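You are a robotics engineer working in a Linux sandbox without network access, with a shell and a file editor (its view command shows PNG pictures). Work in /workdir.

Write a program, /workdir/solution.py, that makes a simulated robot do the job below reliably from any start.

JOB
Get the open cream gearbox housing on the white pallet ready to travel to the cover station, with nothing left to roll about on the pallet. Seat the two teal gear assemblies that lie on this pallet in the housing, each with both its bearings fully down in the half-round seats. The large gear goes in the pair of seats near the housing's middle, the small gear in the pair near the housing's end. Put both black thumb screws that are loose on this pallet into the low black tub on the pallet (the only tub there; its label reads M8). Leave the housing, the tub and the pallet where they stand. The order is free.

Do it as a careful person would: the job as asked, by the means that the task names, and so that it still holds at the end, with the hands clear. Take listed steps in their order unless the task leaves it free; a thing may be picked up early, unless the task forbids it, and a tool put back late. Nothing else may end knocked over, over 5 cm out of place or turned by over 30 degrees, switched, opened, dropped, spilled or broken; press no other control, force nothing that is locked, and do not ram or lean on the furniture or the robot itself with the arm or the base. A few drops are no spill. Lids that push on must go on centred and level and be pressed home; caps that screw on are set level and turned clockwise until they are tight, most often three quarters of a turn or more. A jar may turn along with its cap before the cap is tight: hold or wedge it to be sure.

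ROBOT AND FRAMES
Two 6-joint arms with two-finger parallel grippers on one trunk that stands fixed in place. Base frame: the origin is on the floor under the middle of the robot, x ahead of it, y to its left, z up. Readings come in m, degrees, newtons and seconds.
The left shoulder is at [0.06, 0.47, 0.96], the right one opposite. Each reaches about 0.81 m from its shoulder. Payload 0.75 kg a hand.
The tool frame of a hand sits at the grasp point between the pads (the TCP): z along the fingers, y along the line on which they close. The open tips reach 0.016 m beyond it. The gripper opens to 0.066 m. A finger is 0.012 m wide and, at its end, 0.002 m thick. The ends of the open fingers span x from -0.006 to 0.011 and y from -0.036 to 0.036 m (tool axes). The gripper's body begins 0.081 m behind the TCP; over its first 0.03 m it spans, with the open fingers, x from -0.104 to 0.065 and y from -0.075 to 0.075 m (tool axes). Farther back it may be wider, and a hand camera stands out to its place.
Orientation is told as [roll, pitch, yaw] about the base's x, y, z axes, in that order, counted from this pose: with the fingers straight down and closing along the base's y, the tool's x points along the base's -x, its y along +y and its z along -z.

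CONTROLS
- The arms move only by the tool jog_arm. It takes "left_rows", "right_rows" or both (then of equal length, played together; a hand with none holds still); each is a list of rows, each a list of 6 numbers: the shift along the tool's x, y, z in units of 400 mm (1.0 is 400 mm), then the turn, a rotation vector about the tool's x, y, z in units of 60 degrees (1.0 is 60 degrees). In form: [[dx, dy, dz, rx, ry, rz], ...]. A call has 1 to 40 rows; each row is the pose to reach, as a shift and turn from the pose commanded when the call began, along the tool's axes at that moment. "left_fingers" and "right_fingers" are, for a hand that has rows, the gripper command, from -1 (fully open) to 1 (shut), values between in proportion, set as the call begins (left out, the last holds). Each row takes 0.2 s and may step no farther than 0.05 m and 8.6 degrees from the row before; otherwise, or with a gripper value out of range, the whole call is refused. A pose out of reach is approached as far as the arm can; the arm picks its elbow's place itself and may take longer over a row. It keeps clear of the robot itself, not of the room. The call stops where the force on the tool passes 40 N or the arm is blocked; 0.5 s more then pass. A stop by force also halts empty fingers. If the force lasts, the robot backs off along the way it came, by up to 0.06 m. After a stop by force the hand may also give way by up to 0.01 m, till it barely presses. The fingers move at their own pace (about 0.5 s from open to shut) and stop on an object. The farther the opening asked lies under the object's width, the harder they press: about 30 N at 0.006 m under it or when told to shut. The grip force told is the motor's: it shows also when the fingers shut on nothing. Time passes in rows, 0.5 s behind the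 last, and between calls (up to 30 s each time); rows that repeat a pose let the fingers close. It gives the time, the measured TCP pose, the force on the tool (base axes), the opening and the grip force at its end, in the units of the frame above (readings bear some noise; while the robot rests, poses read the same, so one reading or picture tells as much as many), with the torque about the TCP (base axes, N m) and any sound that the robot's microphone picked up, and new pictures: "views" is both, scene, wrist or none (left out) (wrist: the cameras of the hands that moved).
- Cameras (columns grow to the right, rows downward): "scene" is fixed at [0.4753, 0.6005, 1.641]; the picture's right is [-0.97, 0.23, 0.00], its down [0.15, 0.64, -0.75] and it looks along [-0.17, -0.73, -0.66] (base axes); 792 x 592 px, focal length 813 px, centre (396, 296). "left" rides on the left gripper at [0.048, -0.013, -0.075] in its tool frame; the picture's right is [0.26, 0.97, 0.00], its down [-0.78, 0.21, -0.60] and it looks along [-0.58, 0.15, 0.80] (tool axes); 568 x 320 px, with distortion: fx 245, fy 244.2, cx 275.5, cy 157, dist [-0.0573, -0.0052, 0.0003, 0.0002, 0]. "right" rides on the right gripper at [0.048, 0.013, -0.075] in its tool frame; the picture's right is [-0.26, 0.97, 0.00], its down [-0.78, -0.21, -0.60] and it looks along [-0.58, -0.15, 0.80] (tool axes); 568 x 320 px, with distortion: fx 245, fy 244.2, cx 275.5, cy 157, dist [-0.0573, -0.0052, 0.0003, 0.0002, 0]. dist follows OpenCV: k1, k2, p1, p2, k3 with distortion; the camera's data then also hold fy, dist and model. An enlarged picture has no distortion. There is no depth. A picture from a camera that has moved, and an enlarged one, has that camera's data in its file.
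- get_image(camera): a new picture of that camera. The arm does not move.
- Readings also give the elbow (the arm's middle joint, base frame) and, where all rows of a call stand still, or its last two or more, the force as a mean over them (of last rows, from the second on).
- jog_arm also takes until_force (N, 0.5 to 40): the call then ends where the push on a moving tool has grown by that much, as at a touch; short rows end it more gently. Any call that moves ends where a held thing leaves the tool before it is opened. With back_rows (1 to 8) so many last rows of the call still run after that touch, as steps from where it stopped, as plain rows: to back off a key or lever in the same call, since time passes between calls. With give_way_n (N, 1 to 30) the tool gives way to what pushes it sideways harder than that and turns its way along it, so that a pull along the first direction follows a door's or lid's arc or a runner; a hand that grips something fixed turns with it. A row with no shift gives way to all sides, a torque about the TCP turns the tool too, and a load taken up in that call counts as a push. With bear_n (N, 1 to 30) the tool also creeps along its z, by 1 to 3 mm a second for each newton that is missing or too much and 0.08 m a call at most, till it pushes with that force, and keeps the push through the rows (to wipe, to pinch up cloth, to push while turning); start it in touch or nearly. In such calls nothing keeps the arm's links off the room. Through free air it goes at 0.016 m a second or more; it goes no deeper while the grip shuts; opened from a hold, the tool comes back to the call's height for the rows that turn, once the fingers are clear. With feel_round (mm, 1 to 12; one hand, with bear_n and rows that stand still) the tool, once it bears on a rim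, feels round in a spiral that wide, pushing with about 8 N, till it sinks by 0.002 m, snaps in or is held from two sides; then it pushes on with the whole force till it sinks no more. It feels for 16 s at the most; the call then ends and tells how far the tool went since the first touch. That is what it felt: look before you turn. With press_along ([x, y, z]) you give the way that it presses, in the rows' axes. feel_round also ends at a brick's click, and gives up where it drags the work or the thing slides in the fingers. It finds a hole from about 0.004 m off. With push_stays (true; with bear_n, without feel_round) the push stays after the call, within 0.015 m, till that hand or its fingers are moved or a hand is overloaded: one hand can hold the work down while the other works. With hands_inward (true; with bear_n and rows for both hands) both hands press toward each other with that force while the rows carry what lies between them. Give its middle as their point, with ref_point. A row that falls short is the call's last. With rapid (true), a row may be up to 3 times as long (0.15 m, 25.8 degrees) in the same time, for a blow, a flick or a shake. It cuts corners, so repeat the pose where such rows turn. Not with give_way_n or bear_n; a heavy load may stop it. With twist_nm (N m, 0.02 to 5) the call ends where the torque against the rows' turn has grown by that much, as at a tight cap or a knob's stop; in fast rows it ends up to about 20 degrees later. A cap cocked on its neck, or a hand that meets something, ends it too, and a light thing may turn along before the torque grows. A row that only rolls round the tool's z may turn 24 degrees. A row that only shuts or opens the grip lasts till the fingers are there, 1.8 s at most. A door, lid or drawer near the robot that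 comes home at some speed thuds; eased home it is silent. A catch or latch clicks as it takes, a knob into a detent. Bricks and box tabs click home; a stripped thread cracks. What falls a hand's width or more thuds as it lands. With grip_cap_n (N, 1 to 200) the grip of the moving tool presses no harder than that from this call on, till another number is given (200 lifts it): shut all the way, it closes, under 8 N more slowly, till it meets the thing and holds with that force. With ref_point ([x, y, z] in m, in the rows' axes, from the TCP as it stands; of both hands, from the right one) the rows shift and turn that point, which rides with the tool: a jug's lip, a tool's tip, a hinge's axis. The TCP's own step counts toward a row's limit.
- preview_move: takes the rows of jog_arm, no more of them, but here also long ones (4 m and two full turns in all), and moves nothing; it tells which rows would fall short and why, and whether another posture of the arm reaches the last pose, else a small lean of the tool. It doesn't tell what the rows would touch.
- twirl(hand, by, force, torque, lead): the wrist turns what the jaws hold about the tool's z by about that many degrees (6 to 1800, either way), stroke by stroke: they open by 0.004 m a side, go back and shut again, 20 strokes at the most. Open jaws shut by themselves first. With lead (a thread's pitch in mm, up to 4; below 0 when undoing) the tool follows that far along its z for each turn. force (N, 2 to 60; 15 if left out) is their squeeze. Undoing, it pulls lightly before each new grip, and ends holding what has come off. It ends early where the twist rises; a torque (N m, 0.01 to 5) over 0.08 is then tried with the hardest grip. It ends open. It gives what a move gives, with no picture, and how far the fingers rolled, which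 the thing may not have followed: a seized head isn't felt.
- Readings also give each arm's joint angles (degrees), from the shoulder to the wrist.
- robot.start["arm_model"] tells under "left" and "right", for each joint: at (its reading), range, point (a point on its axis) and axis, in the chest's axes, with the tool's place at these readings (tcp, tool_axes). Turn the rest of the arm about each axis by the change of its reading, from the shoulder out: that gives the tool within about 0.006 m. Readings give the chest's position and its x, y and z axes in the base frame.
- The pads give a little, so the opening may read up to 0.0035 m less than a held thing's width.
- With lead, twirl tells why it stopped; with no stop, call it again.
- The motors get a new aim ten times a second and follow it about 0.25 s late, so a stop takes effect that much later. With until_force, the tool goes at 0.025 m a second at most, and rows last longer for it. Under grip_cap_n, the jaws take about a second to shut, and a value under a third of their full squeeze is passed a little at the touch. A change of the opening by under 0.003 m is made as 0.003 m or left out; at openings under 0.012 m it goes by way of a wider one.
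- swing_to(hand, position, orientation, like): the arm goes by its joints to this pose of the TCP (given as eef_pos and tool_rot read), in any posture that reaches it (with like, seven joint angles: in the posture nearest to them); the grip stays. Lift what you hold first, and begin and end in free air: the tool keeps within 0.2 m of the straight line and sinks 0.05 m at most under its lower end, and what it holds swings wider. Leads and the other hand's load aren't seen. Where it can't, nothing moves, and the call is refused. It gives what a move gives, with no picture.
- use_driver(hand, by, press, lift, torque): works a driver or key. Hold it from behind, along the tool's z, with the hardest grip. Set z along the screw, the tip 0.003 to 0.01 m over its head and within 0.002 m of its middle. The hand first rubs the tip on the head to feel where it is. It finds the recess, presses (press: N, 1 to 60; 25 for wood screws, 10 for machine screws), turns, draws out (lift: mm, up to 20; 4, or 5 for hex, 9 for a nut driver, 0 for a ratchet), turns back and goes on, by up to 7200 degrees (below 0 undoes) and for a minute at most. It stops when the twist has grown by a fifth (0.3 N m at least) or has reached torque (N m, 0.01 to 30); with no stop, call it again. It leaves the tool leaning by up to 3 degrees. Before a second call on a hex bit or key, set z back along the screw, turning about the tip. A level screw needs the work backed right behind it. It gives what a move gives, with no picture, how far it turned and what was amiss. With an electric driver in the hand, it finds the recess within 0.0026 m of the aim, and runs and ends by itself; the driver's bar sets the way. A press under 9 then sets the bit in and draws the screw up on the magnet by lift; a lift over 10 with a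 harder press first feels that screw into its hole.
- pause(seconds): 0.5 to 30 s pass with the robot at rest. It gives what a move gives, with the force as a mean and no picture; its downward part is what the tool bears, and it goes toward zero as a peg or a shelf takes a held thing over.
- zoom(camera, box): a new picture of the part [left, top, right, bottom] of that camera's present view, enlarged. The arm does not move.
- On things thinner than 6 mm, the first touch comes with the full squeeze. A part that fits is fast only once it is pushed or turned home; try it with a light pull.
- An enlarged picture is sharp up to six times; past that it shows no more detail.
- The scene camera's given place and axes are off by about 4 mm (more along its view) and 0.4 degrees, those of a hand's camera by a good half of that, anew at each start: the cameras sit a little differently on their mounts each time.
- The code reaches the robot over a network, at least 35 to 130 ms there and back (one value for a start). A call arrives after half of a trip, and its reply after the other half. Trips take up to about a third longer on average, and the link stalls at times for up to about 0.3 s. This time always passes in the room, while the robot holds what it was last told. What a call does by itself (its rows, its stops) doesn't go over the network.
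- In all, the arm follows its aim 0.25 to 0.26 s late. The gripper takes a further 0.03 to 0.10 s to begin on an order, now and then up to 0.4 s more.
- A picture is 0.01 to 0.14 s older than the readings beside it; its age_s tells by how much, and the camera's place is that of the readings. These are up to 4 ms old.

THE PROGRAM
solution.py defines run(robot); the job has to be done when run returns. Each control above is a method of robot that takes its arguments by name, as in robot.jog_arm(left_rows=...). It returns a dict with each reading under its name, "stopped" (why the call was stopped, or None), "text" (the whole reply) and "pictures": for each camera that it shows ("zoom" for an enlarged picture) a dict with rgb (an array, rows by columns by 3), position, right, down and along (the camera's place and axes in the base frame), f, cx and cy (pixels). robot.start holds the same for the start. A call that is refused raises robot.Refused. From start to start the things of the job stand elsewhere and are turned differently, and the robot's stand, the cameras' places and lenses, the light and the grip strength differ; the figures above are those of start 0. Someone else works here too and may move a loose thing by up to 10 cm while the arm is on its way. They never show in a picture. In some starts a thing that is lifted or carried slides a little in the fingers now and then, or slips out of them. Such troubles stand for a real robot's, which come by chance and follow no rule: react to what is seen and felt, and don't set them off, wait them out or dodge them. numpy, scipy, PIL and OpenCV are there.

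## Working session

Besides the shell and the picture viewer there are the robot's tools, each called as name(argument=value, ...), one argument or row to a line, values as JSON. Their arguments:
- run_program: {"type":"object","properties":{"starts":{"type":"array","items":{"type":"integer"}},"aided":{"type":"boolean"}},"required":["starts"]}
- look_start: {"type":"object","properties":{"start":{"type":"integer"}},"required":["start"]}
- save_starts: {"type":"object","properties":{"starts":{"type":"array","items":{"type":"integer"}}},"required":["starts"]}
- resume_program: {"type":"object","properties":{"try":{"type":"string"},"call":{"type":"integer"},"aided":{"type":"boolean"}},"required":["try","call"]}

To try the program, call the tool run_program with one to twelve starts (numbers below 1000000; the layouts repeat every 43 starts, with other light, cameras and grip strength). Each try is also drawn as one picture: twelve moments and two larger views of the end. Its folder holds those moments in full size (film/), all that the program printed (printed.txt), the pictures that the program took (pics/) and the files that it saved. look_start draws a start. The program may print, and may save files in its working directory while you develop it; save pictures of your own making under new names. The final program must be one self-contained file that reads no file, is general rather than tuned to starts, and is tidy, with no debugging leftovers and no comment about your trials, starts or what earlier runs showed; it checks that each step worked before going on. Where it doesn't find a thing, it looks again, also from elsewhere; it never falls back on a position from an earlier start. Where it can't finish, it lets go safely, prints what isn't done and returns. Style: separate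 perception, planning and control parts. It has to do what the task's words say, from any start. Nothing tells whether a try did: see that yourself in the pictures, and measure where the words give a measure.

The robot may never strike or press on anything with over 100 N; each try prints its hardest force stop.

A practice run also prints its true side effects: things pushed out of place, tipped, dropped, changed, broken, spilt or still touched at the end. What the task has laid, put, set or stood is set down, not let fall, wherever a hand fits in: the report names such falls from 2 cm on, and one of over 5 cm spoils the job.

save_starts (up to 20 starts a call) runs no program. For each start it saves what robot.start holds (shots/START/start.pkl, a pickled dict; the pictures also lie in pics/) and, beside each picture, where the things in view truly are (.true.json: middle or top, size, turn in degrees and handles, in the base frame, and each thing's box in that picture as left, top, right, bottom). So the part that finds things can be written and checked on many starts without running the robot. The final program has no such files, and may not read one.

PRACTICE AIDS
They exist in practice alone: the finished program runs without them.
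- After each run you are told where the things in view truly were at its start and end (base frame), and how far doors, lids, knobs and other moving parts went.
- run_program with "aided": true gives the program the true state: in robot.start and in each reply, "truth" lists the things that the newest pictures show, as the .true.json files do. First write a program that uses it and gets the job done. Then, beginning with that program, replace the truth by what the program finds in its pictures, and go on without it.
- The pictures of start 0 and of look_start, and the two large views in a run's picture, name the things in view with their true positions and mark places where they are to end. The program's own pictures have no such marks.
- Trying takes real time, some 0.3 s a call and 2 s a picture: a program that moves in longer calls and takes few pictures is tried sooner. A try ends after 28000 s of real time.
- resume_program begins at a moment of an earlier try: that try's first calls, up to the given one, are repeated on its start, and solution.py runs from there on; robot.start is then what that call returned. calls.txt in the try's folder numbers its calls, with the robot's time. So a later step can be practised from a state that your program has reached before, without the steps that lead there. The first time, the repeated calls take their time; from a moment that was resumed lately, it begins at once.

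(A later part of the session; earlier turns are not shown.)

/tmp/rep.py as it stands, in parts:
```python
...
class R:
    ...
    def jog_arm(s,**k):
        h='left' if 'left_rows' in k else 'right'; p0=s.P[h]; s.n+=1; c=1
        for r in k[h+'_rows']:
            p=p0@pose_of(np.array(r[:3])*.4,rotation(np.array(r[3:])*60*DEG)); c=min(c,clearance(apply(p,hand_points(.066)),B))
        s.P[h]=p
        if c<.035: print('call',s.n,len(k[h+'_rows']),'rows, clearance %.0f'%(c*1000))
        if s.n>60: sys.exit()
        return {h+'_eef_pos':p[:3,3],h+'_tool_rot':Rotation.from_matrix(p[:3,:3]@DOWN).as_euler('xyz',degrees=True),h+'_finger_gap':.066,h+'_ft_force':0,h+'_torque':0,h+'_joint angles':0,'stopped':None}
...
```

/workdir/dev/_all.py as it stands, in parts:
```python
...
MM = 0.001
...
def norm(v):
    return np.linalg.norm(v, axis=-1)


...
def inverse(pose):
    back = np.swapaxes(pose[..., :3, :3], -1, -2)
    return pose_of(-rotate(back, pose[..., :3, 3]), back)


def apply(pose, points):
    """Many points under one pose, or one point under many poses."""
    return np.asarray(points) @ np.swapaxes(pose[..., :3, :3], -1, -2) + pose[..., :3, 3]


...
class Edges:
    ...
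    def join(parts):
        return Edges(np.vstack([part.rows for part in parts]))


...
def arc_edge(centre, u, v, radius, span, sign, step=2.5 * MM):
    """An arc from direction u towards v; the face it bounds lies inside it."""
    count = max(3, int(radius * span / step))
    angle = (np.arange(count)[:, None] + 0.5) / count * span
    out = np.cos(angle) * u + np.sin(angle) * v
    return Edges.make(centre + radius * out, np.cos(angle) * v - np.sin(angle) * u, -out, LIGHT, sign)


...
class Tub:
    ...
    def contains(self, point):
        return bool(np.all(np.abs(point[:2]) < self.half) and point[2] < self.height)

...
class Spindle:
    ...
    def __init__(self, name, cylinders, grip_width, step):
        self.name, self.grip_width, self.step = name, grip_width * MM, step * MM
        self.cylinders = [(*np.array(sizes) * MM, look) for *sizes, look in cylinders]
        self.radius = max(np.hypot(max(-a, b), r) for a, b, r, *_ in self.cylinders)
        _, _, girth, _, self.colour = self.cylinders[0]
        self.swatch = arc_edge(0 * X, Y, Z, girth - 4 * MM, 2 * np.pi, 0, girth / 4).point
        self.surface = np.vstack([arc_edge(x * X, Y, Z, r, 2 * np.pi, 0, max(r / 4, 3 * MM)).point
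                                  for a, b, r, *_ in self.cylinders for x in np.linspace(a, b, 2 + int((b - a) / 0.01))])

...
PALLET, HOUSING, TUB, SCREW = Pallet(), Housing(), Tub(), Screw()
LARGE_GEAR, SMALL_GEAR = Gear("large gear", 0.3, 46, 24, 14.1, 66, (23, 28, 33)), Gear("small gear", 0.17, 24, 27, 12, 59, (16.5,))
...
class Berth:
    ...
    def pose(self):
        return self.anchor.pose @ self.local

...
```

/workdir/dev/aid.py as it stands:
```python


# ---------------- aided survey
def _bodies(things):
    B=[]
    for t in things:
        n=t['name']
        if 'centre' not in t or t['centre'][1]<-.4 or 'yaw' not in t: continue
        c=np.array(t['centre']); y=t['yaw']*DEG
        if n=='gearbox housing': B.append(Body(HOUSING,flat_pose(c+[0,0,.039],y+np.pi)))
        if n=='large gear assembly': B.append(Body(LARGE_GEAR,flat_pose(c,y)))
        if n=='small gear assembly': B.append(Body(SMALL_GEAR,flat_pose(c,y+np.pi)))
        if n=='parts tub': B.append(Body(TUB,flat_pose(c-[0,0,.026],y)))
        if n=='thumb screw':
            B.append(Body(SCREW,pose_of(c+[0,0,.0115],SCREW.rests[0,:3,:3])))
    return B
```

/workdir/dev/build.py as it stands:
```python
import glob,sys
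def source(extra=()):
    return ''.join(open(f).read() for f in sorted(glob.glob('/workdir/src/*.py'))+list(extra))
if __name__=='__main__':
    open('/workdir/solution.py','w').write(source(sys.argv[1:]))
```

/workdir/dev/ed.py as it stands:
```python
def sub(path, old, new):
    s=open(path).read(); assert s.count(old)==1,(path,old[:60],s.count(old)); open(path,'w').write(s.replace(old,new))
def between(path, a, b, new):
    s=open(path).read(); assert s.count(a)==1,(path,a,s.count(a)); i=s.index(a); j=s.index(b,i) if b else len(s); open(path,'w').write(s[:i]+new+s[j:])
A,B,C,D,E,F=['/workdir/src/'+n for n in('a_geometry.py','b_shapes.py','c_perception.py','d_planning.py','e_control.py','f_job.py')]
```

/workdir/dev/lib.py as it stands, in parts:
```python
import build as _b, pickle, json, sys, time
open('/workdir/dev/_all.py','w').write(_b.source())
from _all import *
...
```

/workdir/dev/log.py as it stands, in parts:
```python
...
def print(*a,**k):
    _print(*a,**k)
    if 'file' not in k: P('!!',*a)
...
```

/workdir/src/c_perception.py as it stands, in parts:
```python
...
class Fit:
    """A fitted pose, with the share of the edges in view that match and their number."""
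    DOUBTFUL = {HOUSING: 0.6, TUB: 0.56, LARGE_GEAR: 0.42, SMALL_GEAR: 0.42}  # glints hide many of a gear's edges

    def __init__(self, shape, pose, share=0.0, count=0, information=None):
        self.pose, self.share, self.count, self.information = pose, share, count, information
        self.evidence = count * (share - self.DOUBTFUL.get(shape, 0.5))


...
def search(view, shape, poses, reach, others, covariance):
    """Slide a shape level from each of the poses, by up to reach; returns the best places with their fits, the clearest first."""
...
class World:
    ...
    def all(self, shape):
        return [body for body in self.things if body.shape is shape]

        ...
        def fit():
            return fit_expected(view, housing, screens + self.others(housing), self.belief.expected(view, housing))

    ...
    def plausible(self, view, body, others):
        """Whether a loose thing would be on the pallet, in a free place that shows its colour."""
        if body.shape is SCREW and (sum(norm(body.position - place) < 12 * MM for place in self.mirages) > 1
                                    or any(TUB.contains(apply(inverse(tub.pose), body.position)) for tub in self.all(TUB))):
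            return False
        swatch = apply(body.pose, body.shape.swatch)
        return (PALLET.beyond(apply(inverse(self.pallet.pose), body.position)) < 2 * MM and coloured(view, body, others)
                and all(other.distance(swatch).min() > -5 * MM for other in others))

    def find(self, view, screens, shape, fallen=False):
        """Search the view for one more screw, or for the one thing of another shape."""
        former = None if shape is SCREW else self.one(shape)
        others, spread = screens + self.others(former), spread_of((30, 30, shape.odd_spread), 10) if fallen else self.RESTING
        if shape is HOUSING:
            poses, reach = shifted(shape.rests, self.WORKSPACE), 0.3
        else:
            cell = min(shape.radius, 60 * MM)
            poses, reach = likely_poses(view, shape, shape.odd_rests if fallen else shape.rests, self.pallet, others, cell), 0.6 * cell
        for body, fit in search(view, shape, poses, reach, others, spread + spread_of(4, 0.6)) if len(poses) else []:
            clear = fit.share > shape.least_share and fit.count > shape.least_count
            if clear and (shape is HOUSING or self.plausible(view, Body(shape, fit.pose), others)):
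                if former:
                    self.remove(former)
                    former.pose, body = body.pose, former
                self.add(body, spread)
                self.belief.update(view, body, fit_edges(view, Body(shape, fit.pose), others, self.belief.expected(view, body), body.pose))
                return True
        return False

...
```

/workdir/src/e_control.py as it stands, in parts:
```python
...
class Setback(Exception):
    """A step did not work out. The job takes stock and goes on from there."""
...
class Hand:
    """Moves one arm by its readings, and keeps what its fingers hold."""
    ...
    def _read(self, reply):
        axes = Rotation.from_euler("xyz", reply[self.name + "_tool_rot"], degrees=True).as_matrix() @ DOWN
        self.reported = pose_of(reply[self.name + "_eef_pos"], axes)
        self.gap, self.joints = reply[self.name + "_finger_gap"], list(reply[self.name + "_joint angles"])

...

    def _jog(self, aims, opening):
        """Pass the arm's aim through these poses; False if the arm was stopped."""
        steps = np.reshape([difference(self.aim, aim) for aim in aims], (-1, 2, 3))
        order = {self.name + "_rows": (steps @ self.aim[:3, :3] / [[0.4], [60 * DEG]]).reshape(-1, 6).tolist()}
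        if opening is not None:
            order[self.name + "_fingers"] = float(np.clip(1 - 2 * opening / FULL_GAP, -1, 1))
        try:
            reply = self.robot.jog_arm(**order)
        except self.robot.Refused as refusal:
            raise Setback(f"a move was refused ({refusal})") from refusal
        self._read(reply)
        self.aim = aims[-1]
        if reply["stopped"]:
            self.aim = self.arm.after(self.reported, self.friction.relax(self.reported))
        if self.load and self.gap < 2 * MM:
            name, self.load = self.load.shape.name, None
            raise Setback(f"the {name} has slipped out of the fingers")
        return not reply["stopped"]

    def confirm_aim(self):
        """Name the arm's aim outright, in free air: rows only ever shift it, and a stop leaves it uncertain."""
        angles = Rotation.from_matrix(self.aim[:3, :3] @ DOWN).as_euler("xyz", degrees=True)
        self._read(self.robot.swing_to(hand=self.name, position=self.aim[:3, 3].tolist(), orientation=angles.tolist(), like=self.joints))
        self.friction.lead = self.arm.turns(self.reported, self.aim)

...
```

View /tmp/m.png

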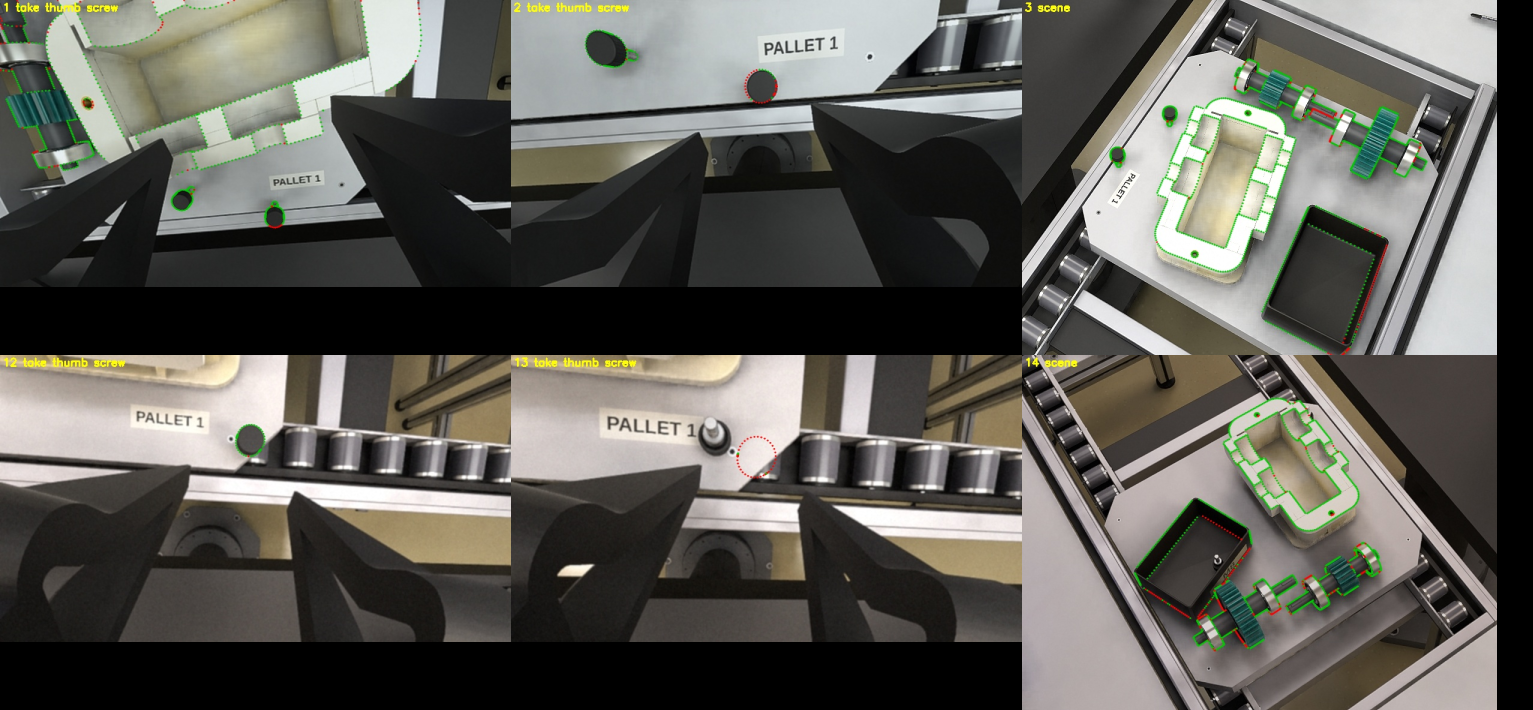

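```bash
cd /workdir && cat > /tmp/e.py <<'EOF'
import sys; sys.path.insert(0,'/workdir/dev')
from ed import *
sub(B,"arc_edge(0 * X, Y, Z, girth - 4 * MM, 2 * np.pi, 0, girth / 4)","arc_edge(0 * X, Y, Z, max(girth - 4 * MM, 0.8 * girth), 2 * np.pi, 0, girth / 4)")
sub(C,"LARGE_GEAR: 0.42, SMALL_GEAR: 0.42}  # glints hide many of a gear's edges","LARGE_GEAR: 0.42, SMALL_GEAR: 0.42, SCREW: 0.45}  # glints and shadows hide edges")
sub(C,"""        if body.shape is SCREW and (sum(norm(body.position - place) < 12 * MM for place in self.mirages) > 1
                                    or any(TUB.contains(apply(inverse(tub.pose), body.position)) for tub in self.all(TUB))):
""","""        if body.shape is SCREW and any(TUB.contains(apply(inverse(tub.pose), body.position)) for tub in self.all(TUB)):
""")
sub(C,"""            clear = fit.share > shape.least_share and fit.count > shape.least_count
""","""            doubt = 0.08 * sum(norm(fit.pose[:3, 3] - place) < 12 * MM for place in self.mirages)
            clear = fit.share > shape.least_share + doubt and fit.count > shape.least_count
""")
EOF
python /tmp/e.py; python - <<'EOF'
import glob,re
for d in sorted(glob.glob('/workdir/runs/02[34]_*')):
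    out=[];step=''
    for l in open(d+'/log.txt'):
        if l.startswith('== take'): step=l.split()[2]+l.split()[4][0]
        if l.startswith('scene') and step:
            m=re.search(r'housi \S+ \[(.*?)\]',l); t=re.search(r'tub \S+ \[(.*?)\]',l)
            out.append('%s H%s T%s'%(step,','.join(m.group(1).split()[:2]),','.join(t.group(1).split()[:2]))) if step[:5]!='thumb' else 0
    print(d[-9:],' | '.join(out))
EOF
```

```text
3_start10 largel H0.,-0.5 T0.2,0.9 | smalll H0.2,-0.9 T0.7,0.4
3_start14 smalll H-0.2,-0.5 T-0.2,-1.3 | largel H0.1,-0.2 T-0.4,-0.5
3_start17 smalll H0.3,-0.4 T0.,-0.5 | largel H0.2,0.6 T-0.1,-1.3
3_start30 smalll H-0.5,-1.9 T-0.1,-1.2 | largel H0.2,0.3 T0.,-0.5
23_start6 smalll H0.1,-0.4 T0.2,0. | largel H0.7,2.2 T-1.2,0.5
23_start9 smalll H-0.6,0.6 T0.7,-1. | largel H0.1,-0.2 T-0.4,-1.
4_start11 largel H0.1,0.6 T-0.1,-2. | smalll H-1.,1.6 T0.2,0.8
4_start16 smalll H0.6,0.4 T1.1,1.1 | largel H-0.4,0.1 T1.,0.6
4_start18 smalll H-0.1,-0.6 T-1.4,-1.6 | largel H-0.1,0.3 T-0.7,-0.6
4_start19 smalll H-0.2,0.4 T0.3,-1.9 | largel H-0.4,0.2 T0.2,-0.2
4_start26 smalll H0.2,0.2 T0.2,0.3 | largel H0.2,0.5 T0.,-1.1
4_start27 smalll H-0.6,-1.3 T-0.3,-2.4 | largel H-0.5,0.2 T-0.4,0.
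24_start5 smalll H-0.4,0.4 T-0.2,-0.7 | largel H-0.5,0.2 T0.2,-0.3
24_start8 smalll H-0.1,-0.3 T-0.,-0.4 | largel H0.3,0.1 T-0.2,-1.1
```

```bash
cd /workdir && awk '/^== take large/,/^end/' runs/024_start5/log.txt | cut -c1-175 | head -64
```

```text
== take large gear left t286
  mv 29 miss [0.5 0.  7.4] 1.4deg |F|23 sp34 gap 66.0
look 36 t299 housi 0.98/371 [ 0.8 -0.   1.7] | tub 0.99/121 [-0.2  0.   0.4] | large 0.76/223 [ 0.4 -0.7 -0.8] | small 0.70/129 [-0.5 -0.1  0.2]  off [ 2.2 -2.  -1.2  0.6  1.1
  mv  6 miss [ 3.   0.6 -2.1] 0.2deg |F| 4 sp44 gap 45.9
look 37 t302 housi 0.95/158 [ 0.6 -0.1 -0.5] | tub 0.97/34 [-0.1  0.  -0.1] | large 0.81/275 [-0.9  0.2  0.7]  off [ 2.  -1.7 -1.9  0.6  1.2  1.1]  0.3s
  mv  7 miss [ 1.4 -0.6 -2.8] 0.4deg |F| 3 sp44 gap 45.9
look 38 t306 housi 1.00/90 [ 0.3  0.1 -0.1] | tub 1.00/38 [-0.2  0.1 -0.1] | large 0.84/240 [-0.2  0.   0.1]  off [ 1.8 -1.8 -2.   0.6  1.1  1.1]  0.4s
  mv  4 miss [ 1.2 -0.5 -2.6] 0.2deg |F|26 sp42 gap 45.9
  mv  1 miss [ 1.7  0.6 -0.2] 0.5deg |F|21 sp42 gap 45.9
  settled [1.5 0.7 0.4] (2, 2, 2.5)
look 39 t309 housi 1.00/46 [0.  0.  0.1] | tub 1.00/41 [-0.3 -0.1  0. ] | large 0.81/188 [ 0.3 -0.4 -0.4]  off [ 1.8 -1.7 -1.8  0.6  1.   1.1]  0.4s
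  settled [0.7 0.6 0.7] (2.5, 2.5, 3)
look 40 t311 *large 0.81/178 [ 0.3  0.2 -0.2] | housi 1.00/45 [0.1 0.  0. ] | tub 1.00/41 [-0.1  0.  -0. ]  off [ 1.8 -1.7 -1.8  0.6  1.   1.1]  0.3s
  mv  4 miss [ 0.3  1.5 -1.6] 0.6deg |F|15 sp32 gap 23.8
look 41 t313 *large 0.79/174 [-0.  -0.1 -0.2] | housi 0.99/136 [-0.1  0.2 -0. ] | tub 1.00/55 [ 0. -0.  0.]  off [ 2.  -2.  -1.7  0.5  1.   1.2]  0.3s
== put large gear left t313
  rest 0.3 [-37.6  -1.4   0.  145.9] [396.2 -25.2 998.6] sp67 [178.9 127.5  -6.9 178.9 128.6  -6.4]
  mv 16 miss [-3.5 -1.1  0.4] 0.6deg |F|12 sp35 gap 23.8
look 42 t326 *large 0.65/142 [ 0.5  0.  -0. ] | housi 0.75/144 [-0.3 -0.7 -0.8] | tub 0.80/74 [0.6 0.5 1.2] | small 0.55/98 [ 0.3 -0.  -0.1]  off [ 2.7 -2.9 -0.   0.4  0.8  1.
== set_down large gear left t326
  rest 0.3 [-39.8  -0.6   0.  145.8] [396.2 -25.1 998.5] sp74 [-0.3  2.3 71.3 -0.3  2.9 70.9]
  mv  6 miss [ 1.3 -0.3  2.9] 0.4deg |F|18 sp55 gap 23.8
look 43 t330 *large 0.69/152 [0.1 0.2 0.6] | housi 0.84/125 [-0.1 -0.4 -0.2] | tub 0.95/69 [-0.4 -0.9  0.2] | small 0.59/126 [ 0.5 -0.2  0.1]  off [ 2.7 -2.4  0.1  0.5  0.9  1
  rest 0.3 [-39.2  -0.8   0.  145.9] [396.2 -25.1 998.6] sp73 [ 1.   0.5 43.2  1.   0.5 43.3]
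  mv  2 miss [-1.5 -0.2 -2.3] 0.4deg |F|12 sp61 gap 23.8
  mv  1 miss [-1.3  0.2 -1.3] 0.3deg |F| 9 sp62 gap 23.8
  mv  1 miss [0.9 0.7 0.7] 0.4deg |F| 6 sp62 gap 23.8
  mv  1 miss [ 0.6  0.7 -0.2] 0.3deg |F| 5 sp62 gap 23.8
  settled [ 0.6  0.6 -1.7] (0.8, 2, 3)
  mv 20 miss [ 0.5  0.6 -1.6] 0.4deg |F| 5 sp70 gap 23.8
look 44 t340 *large 0.72/150 [ 0.2  0.9 -3.7] | housi 0.84/111 [0.5 0.1 0.3] | tub 1.00/39 [-0.6 -0.5 -0.1] | small 0.75/116 [1.1 1.8 0. ]  off [ 2.4 -2.3 -0.1  0.5  0.9  1.4]
  bearings large [-0.9  0.8  4.7 -0.9  0.3  4.2] True
  mv  1 miss [2.4 0.2 3.1] 0.5deg |F| 9 sp72 gap 23.8
  mv  1 miss [ 0.6  0.6 -0.4] 0.1deg |F| 5 sp72 gap 23.8
  settled [0.2 1.  0.8] (2, 2, 2.5)
look 45 t342 *large 0.74/157 [ 0.1 -0.  -0.5] | housi 0.91/128 [-0.2  1.2  0.1] | tub 1.00/38 [-0.1 -0.  -0. ] | small 0.82/133 [ 0.1 -0.1 -0.1]  off [ 2.5 -2.2 -0.1  0.5  0.9
  bearings large [ 0.   0.4  0.7  0.  -0.1 -0.3] True
  mv  2 miss [-0.8  0.3 -1.1] 0.3deg |F|10 sp66 gap 35.6
  mv  6 miss [ 1.2  0.2 -1.6] 0.4deg |F| 7 sp67 gap 35.6
look 46 t349 housi 0.92/263 [-0.7  0.1  0.2] | tub 0.98/59 [0.3 0.1 0.1] | small 0.69/131 [-0.1  0.  -0.1] | large 0.63/174 [-0.3 -0.2 -1.1]  off [ 3.1 -2.4 -0.3  0.4  0.8  1.
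  mv  7 miss [-2.3  1.9  6.2] 0.2deg |F|12 sp33 gap 65.7
look 47 t353 housi 0.93/367 [-0.2  0.3 -0.2] | tub 0.94/81 [1.1 1.  0.5] | small 0.61/176 [-0.1  0.3 -0.2] | large 0.67/190 [-0.2 -0.1 -0.2]  off [ 3.2 -2.9 -0.1  0.3  0.9  1.
  mv 32 miss [-1.5 -0.7 -2. ] 0.6deg |F| 9 sp188 gap 65.7
  confirm [ 0.1  0.1  0.2  0.1 -0.1 -0. ] lag [ 0.5 -0.1 -0.7 -0.2 -0.2  0.3] t362.9
find thumb screw  False 0.53/44 0.00/0 0.00/0  0.6s
find thumb screw fallen False 0.77/54 0.69/58 0.54/44  2.9s
scene 48 t363 housi 0.95/407 [-0.5  0.2  0.1] | tub 0.90/179 [ 0.2 -0.3 -0.3] | small 0.65/148 [-0.4  0.1  0. ] | large 0.62/193 [-0.1  0.   0.1] missing []
  bearings large [-0.1 -0.4 -1.  -0.1 -0.3 -0.8] True
  bearings small [ 0.7 -0.6 -0.6  0.7 -1.3 -1.3] True
  bearings large [-0.1 -0.4 -1.  -0.1 -0.3 -0.8] True
  bearings small [ 0.7 -0.6 -0.6  0.7 -1.3 -1.3] True
!! Both gears are seated, and both screws are in the tub.
end t363 calls 111 cpu 79
```

```bash
cd /workdir && cat > /tmp/e.py <<'EOF'
import sys; sys.path.insert(0,'/workdir/dev')
from ed import *
sub(E,"""        try:
            reply = self.robot.jog_arm(**order)
        except self.robot.Refused as refusal:
            raise Setback(f"a move was refused ({refusal})") from refusal
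        self._read(reply)
        self.aim = aims[-1]
""","""        reply = self._move(self.robot.jog_arm, **order)
        self.aim = aims[-1]
""")
sub(E,"""    def _jog(self, aims, opening):
""","""    def _move(self, control, **order):
        try:
            reply = control(**order)
        except self.robot.Refused as refusal:
            raise Setback(f"a move was refused ({refusal})") from refusal
        self._read(reply)
        return reply

    def _jog(self, aims, opening):
""")
sub(E,"""        self._read(self.robot.swing_to(hand=self.name, position=self.aim[:3, 3].tolist(), orientation=angles.tolist(), like=self.joints))
""","""        self._move(self.robot.swing_to, hand=self.name, position=self.aim[:3, 3].tolist(), orientation=angles.tolist(), like=self.joints)
""")
EOF
python /tmp/e.py; python dev/build.py dev/log.py dev/aid.py && python -c "import solution" && echo built
```

```text
built
```

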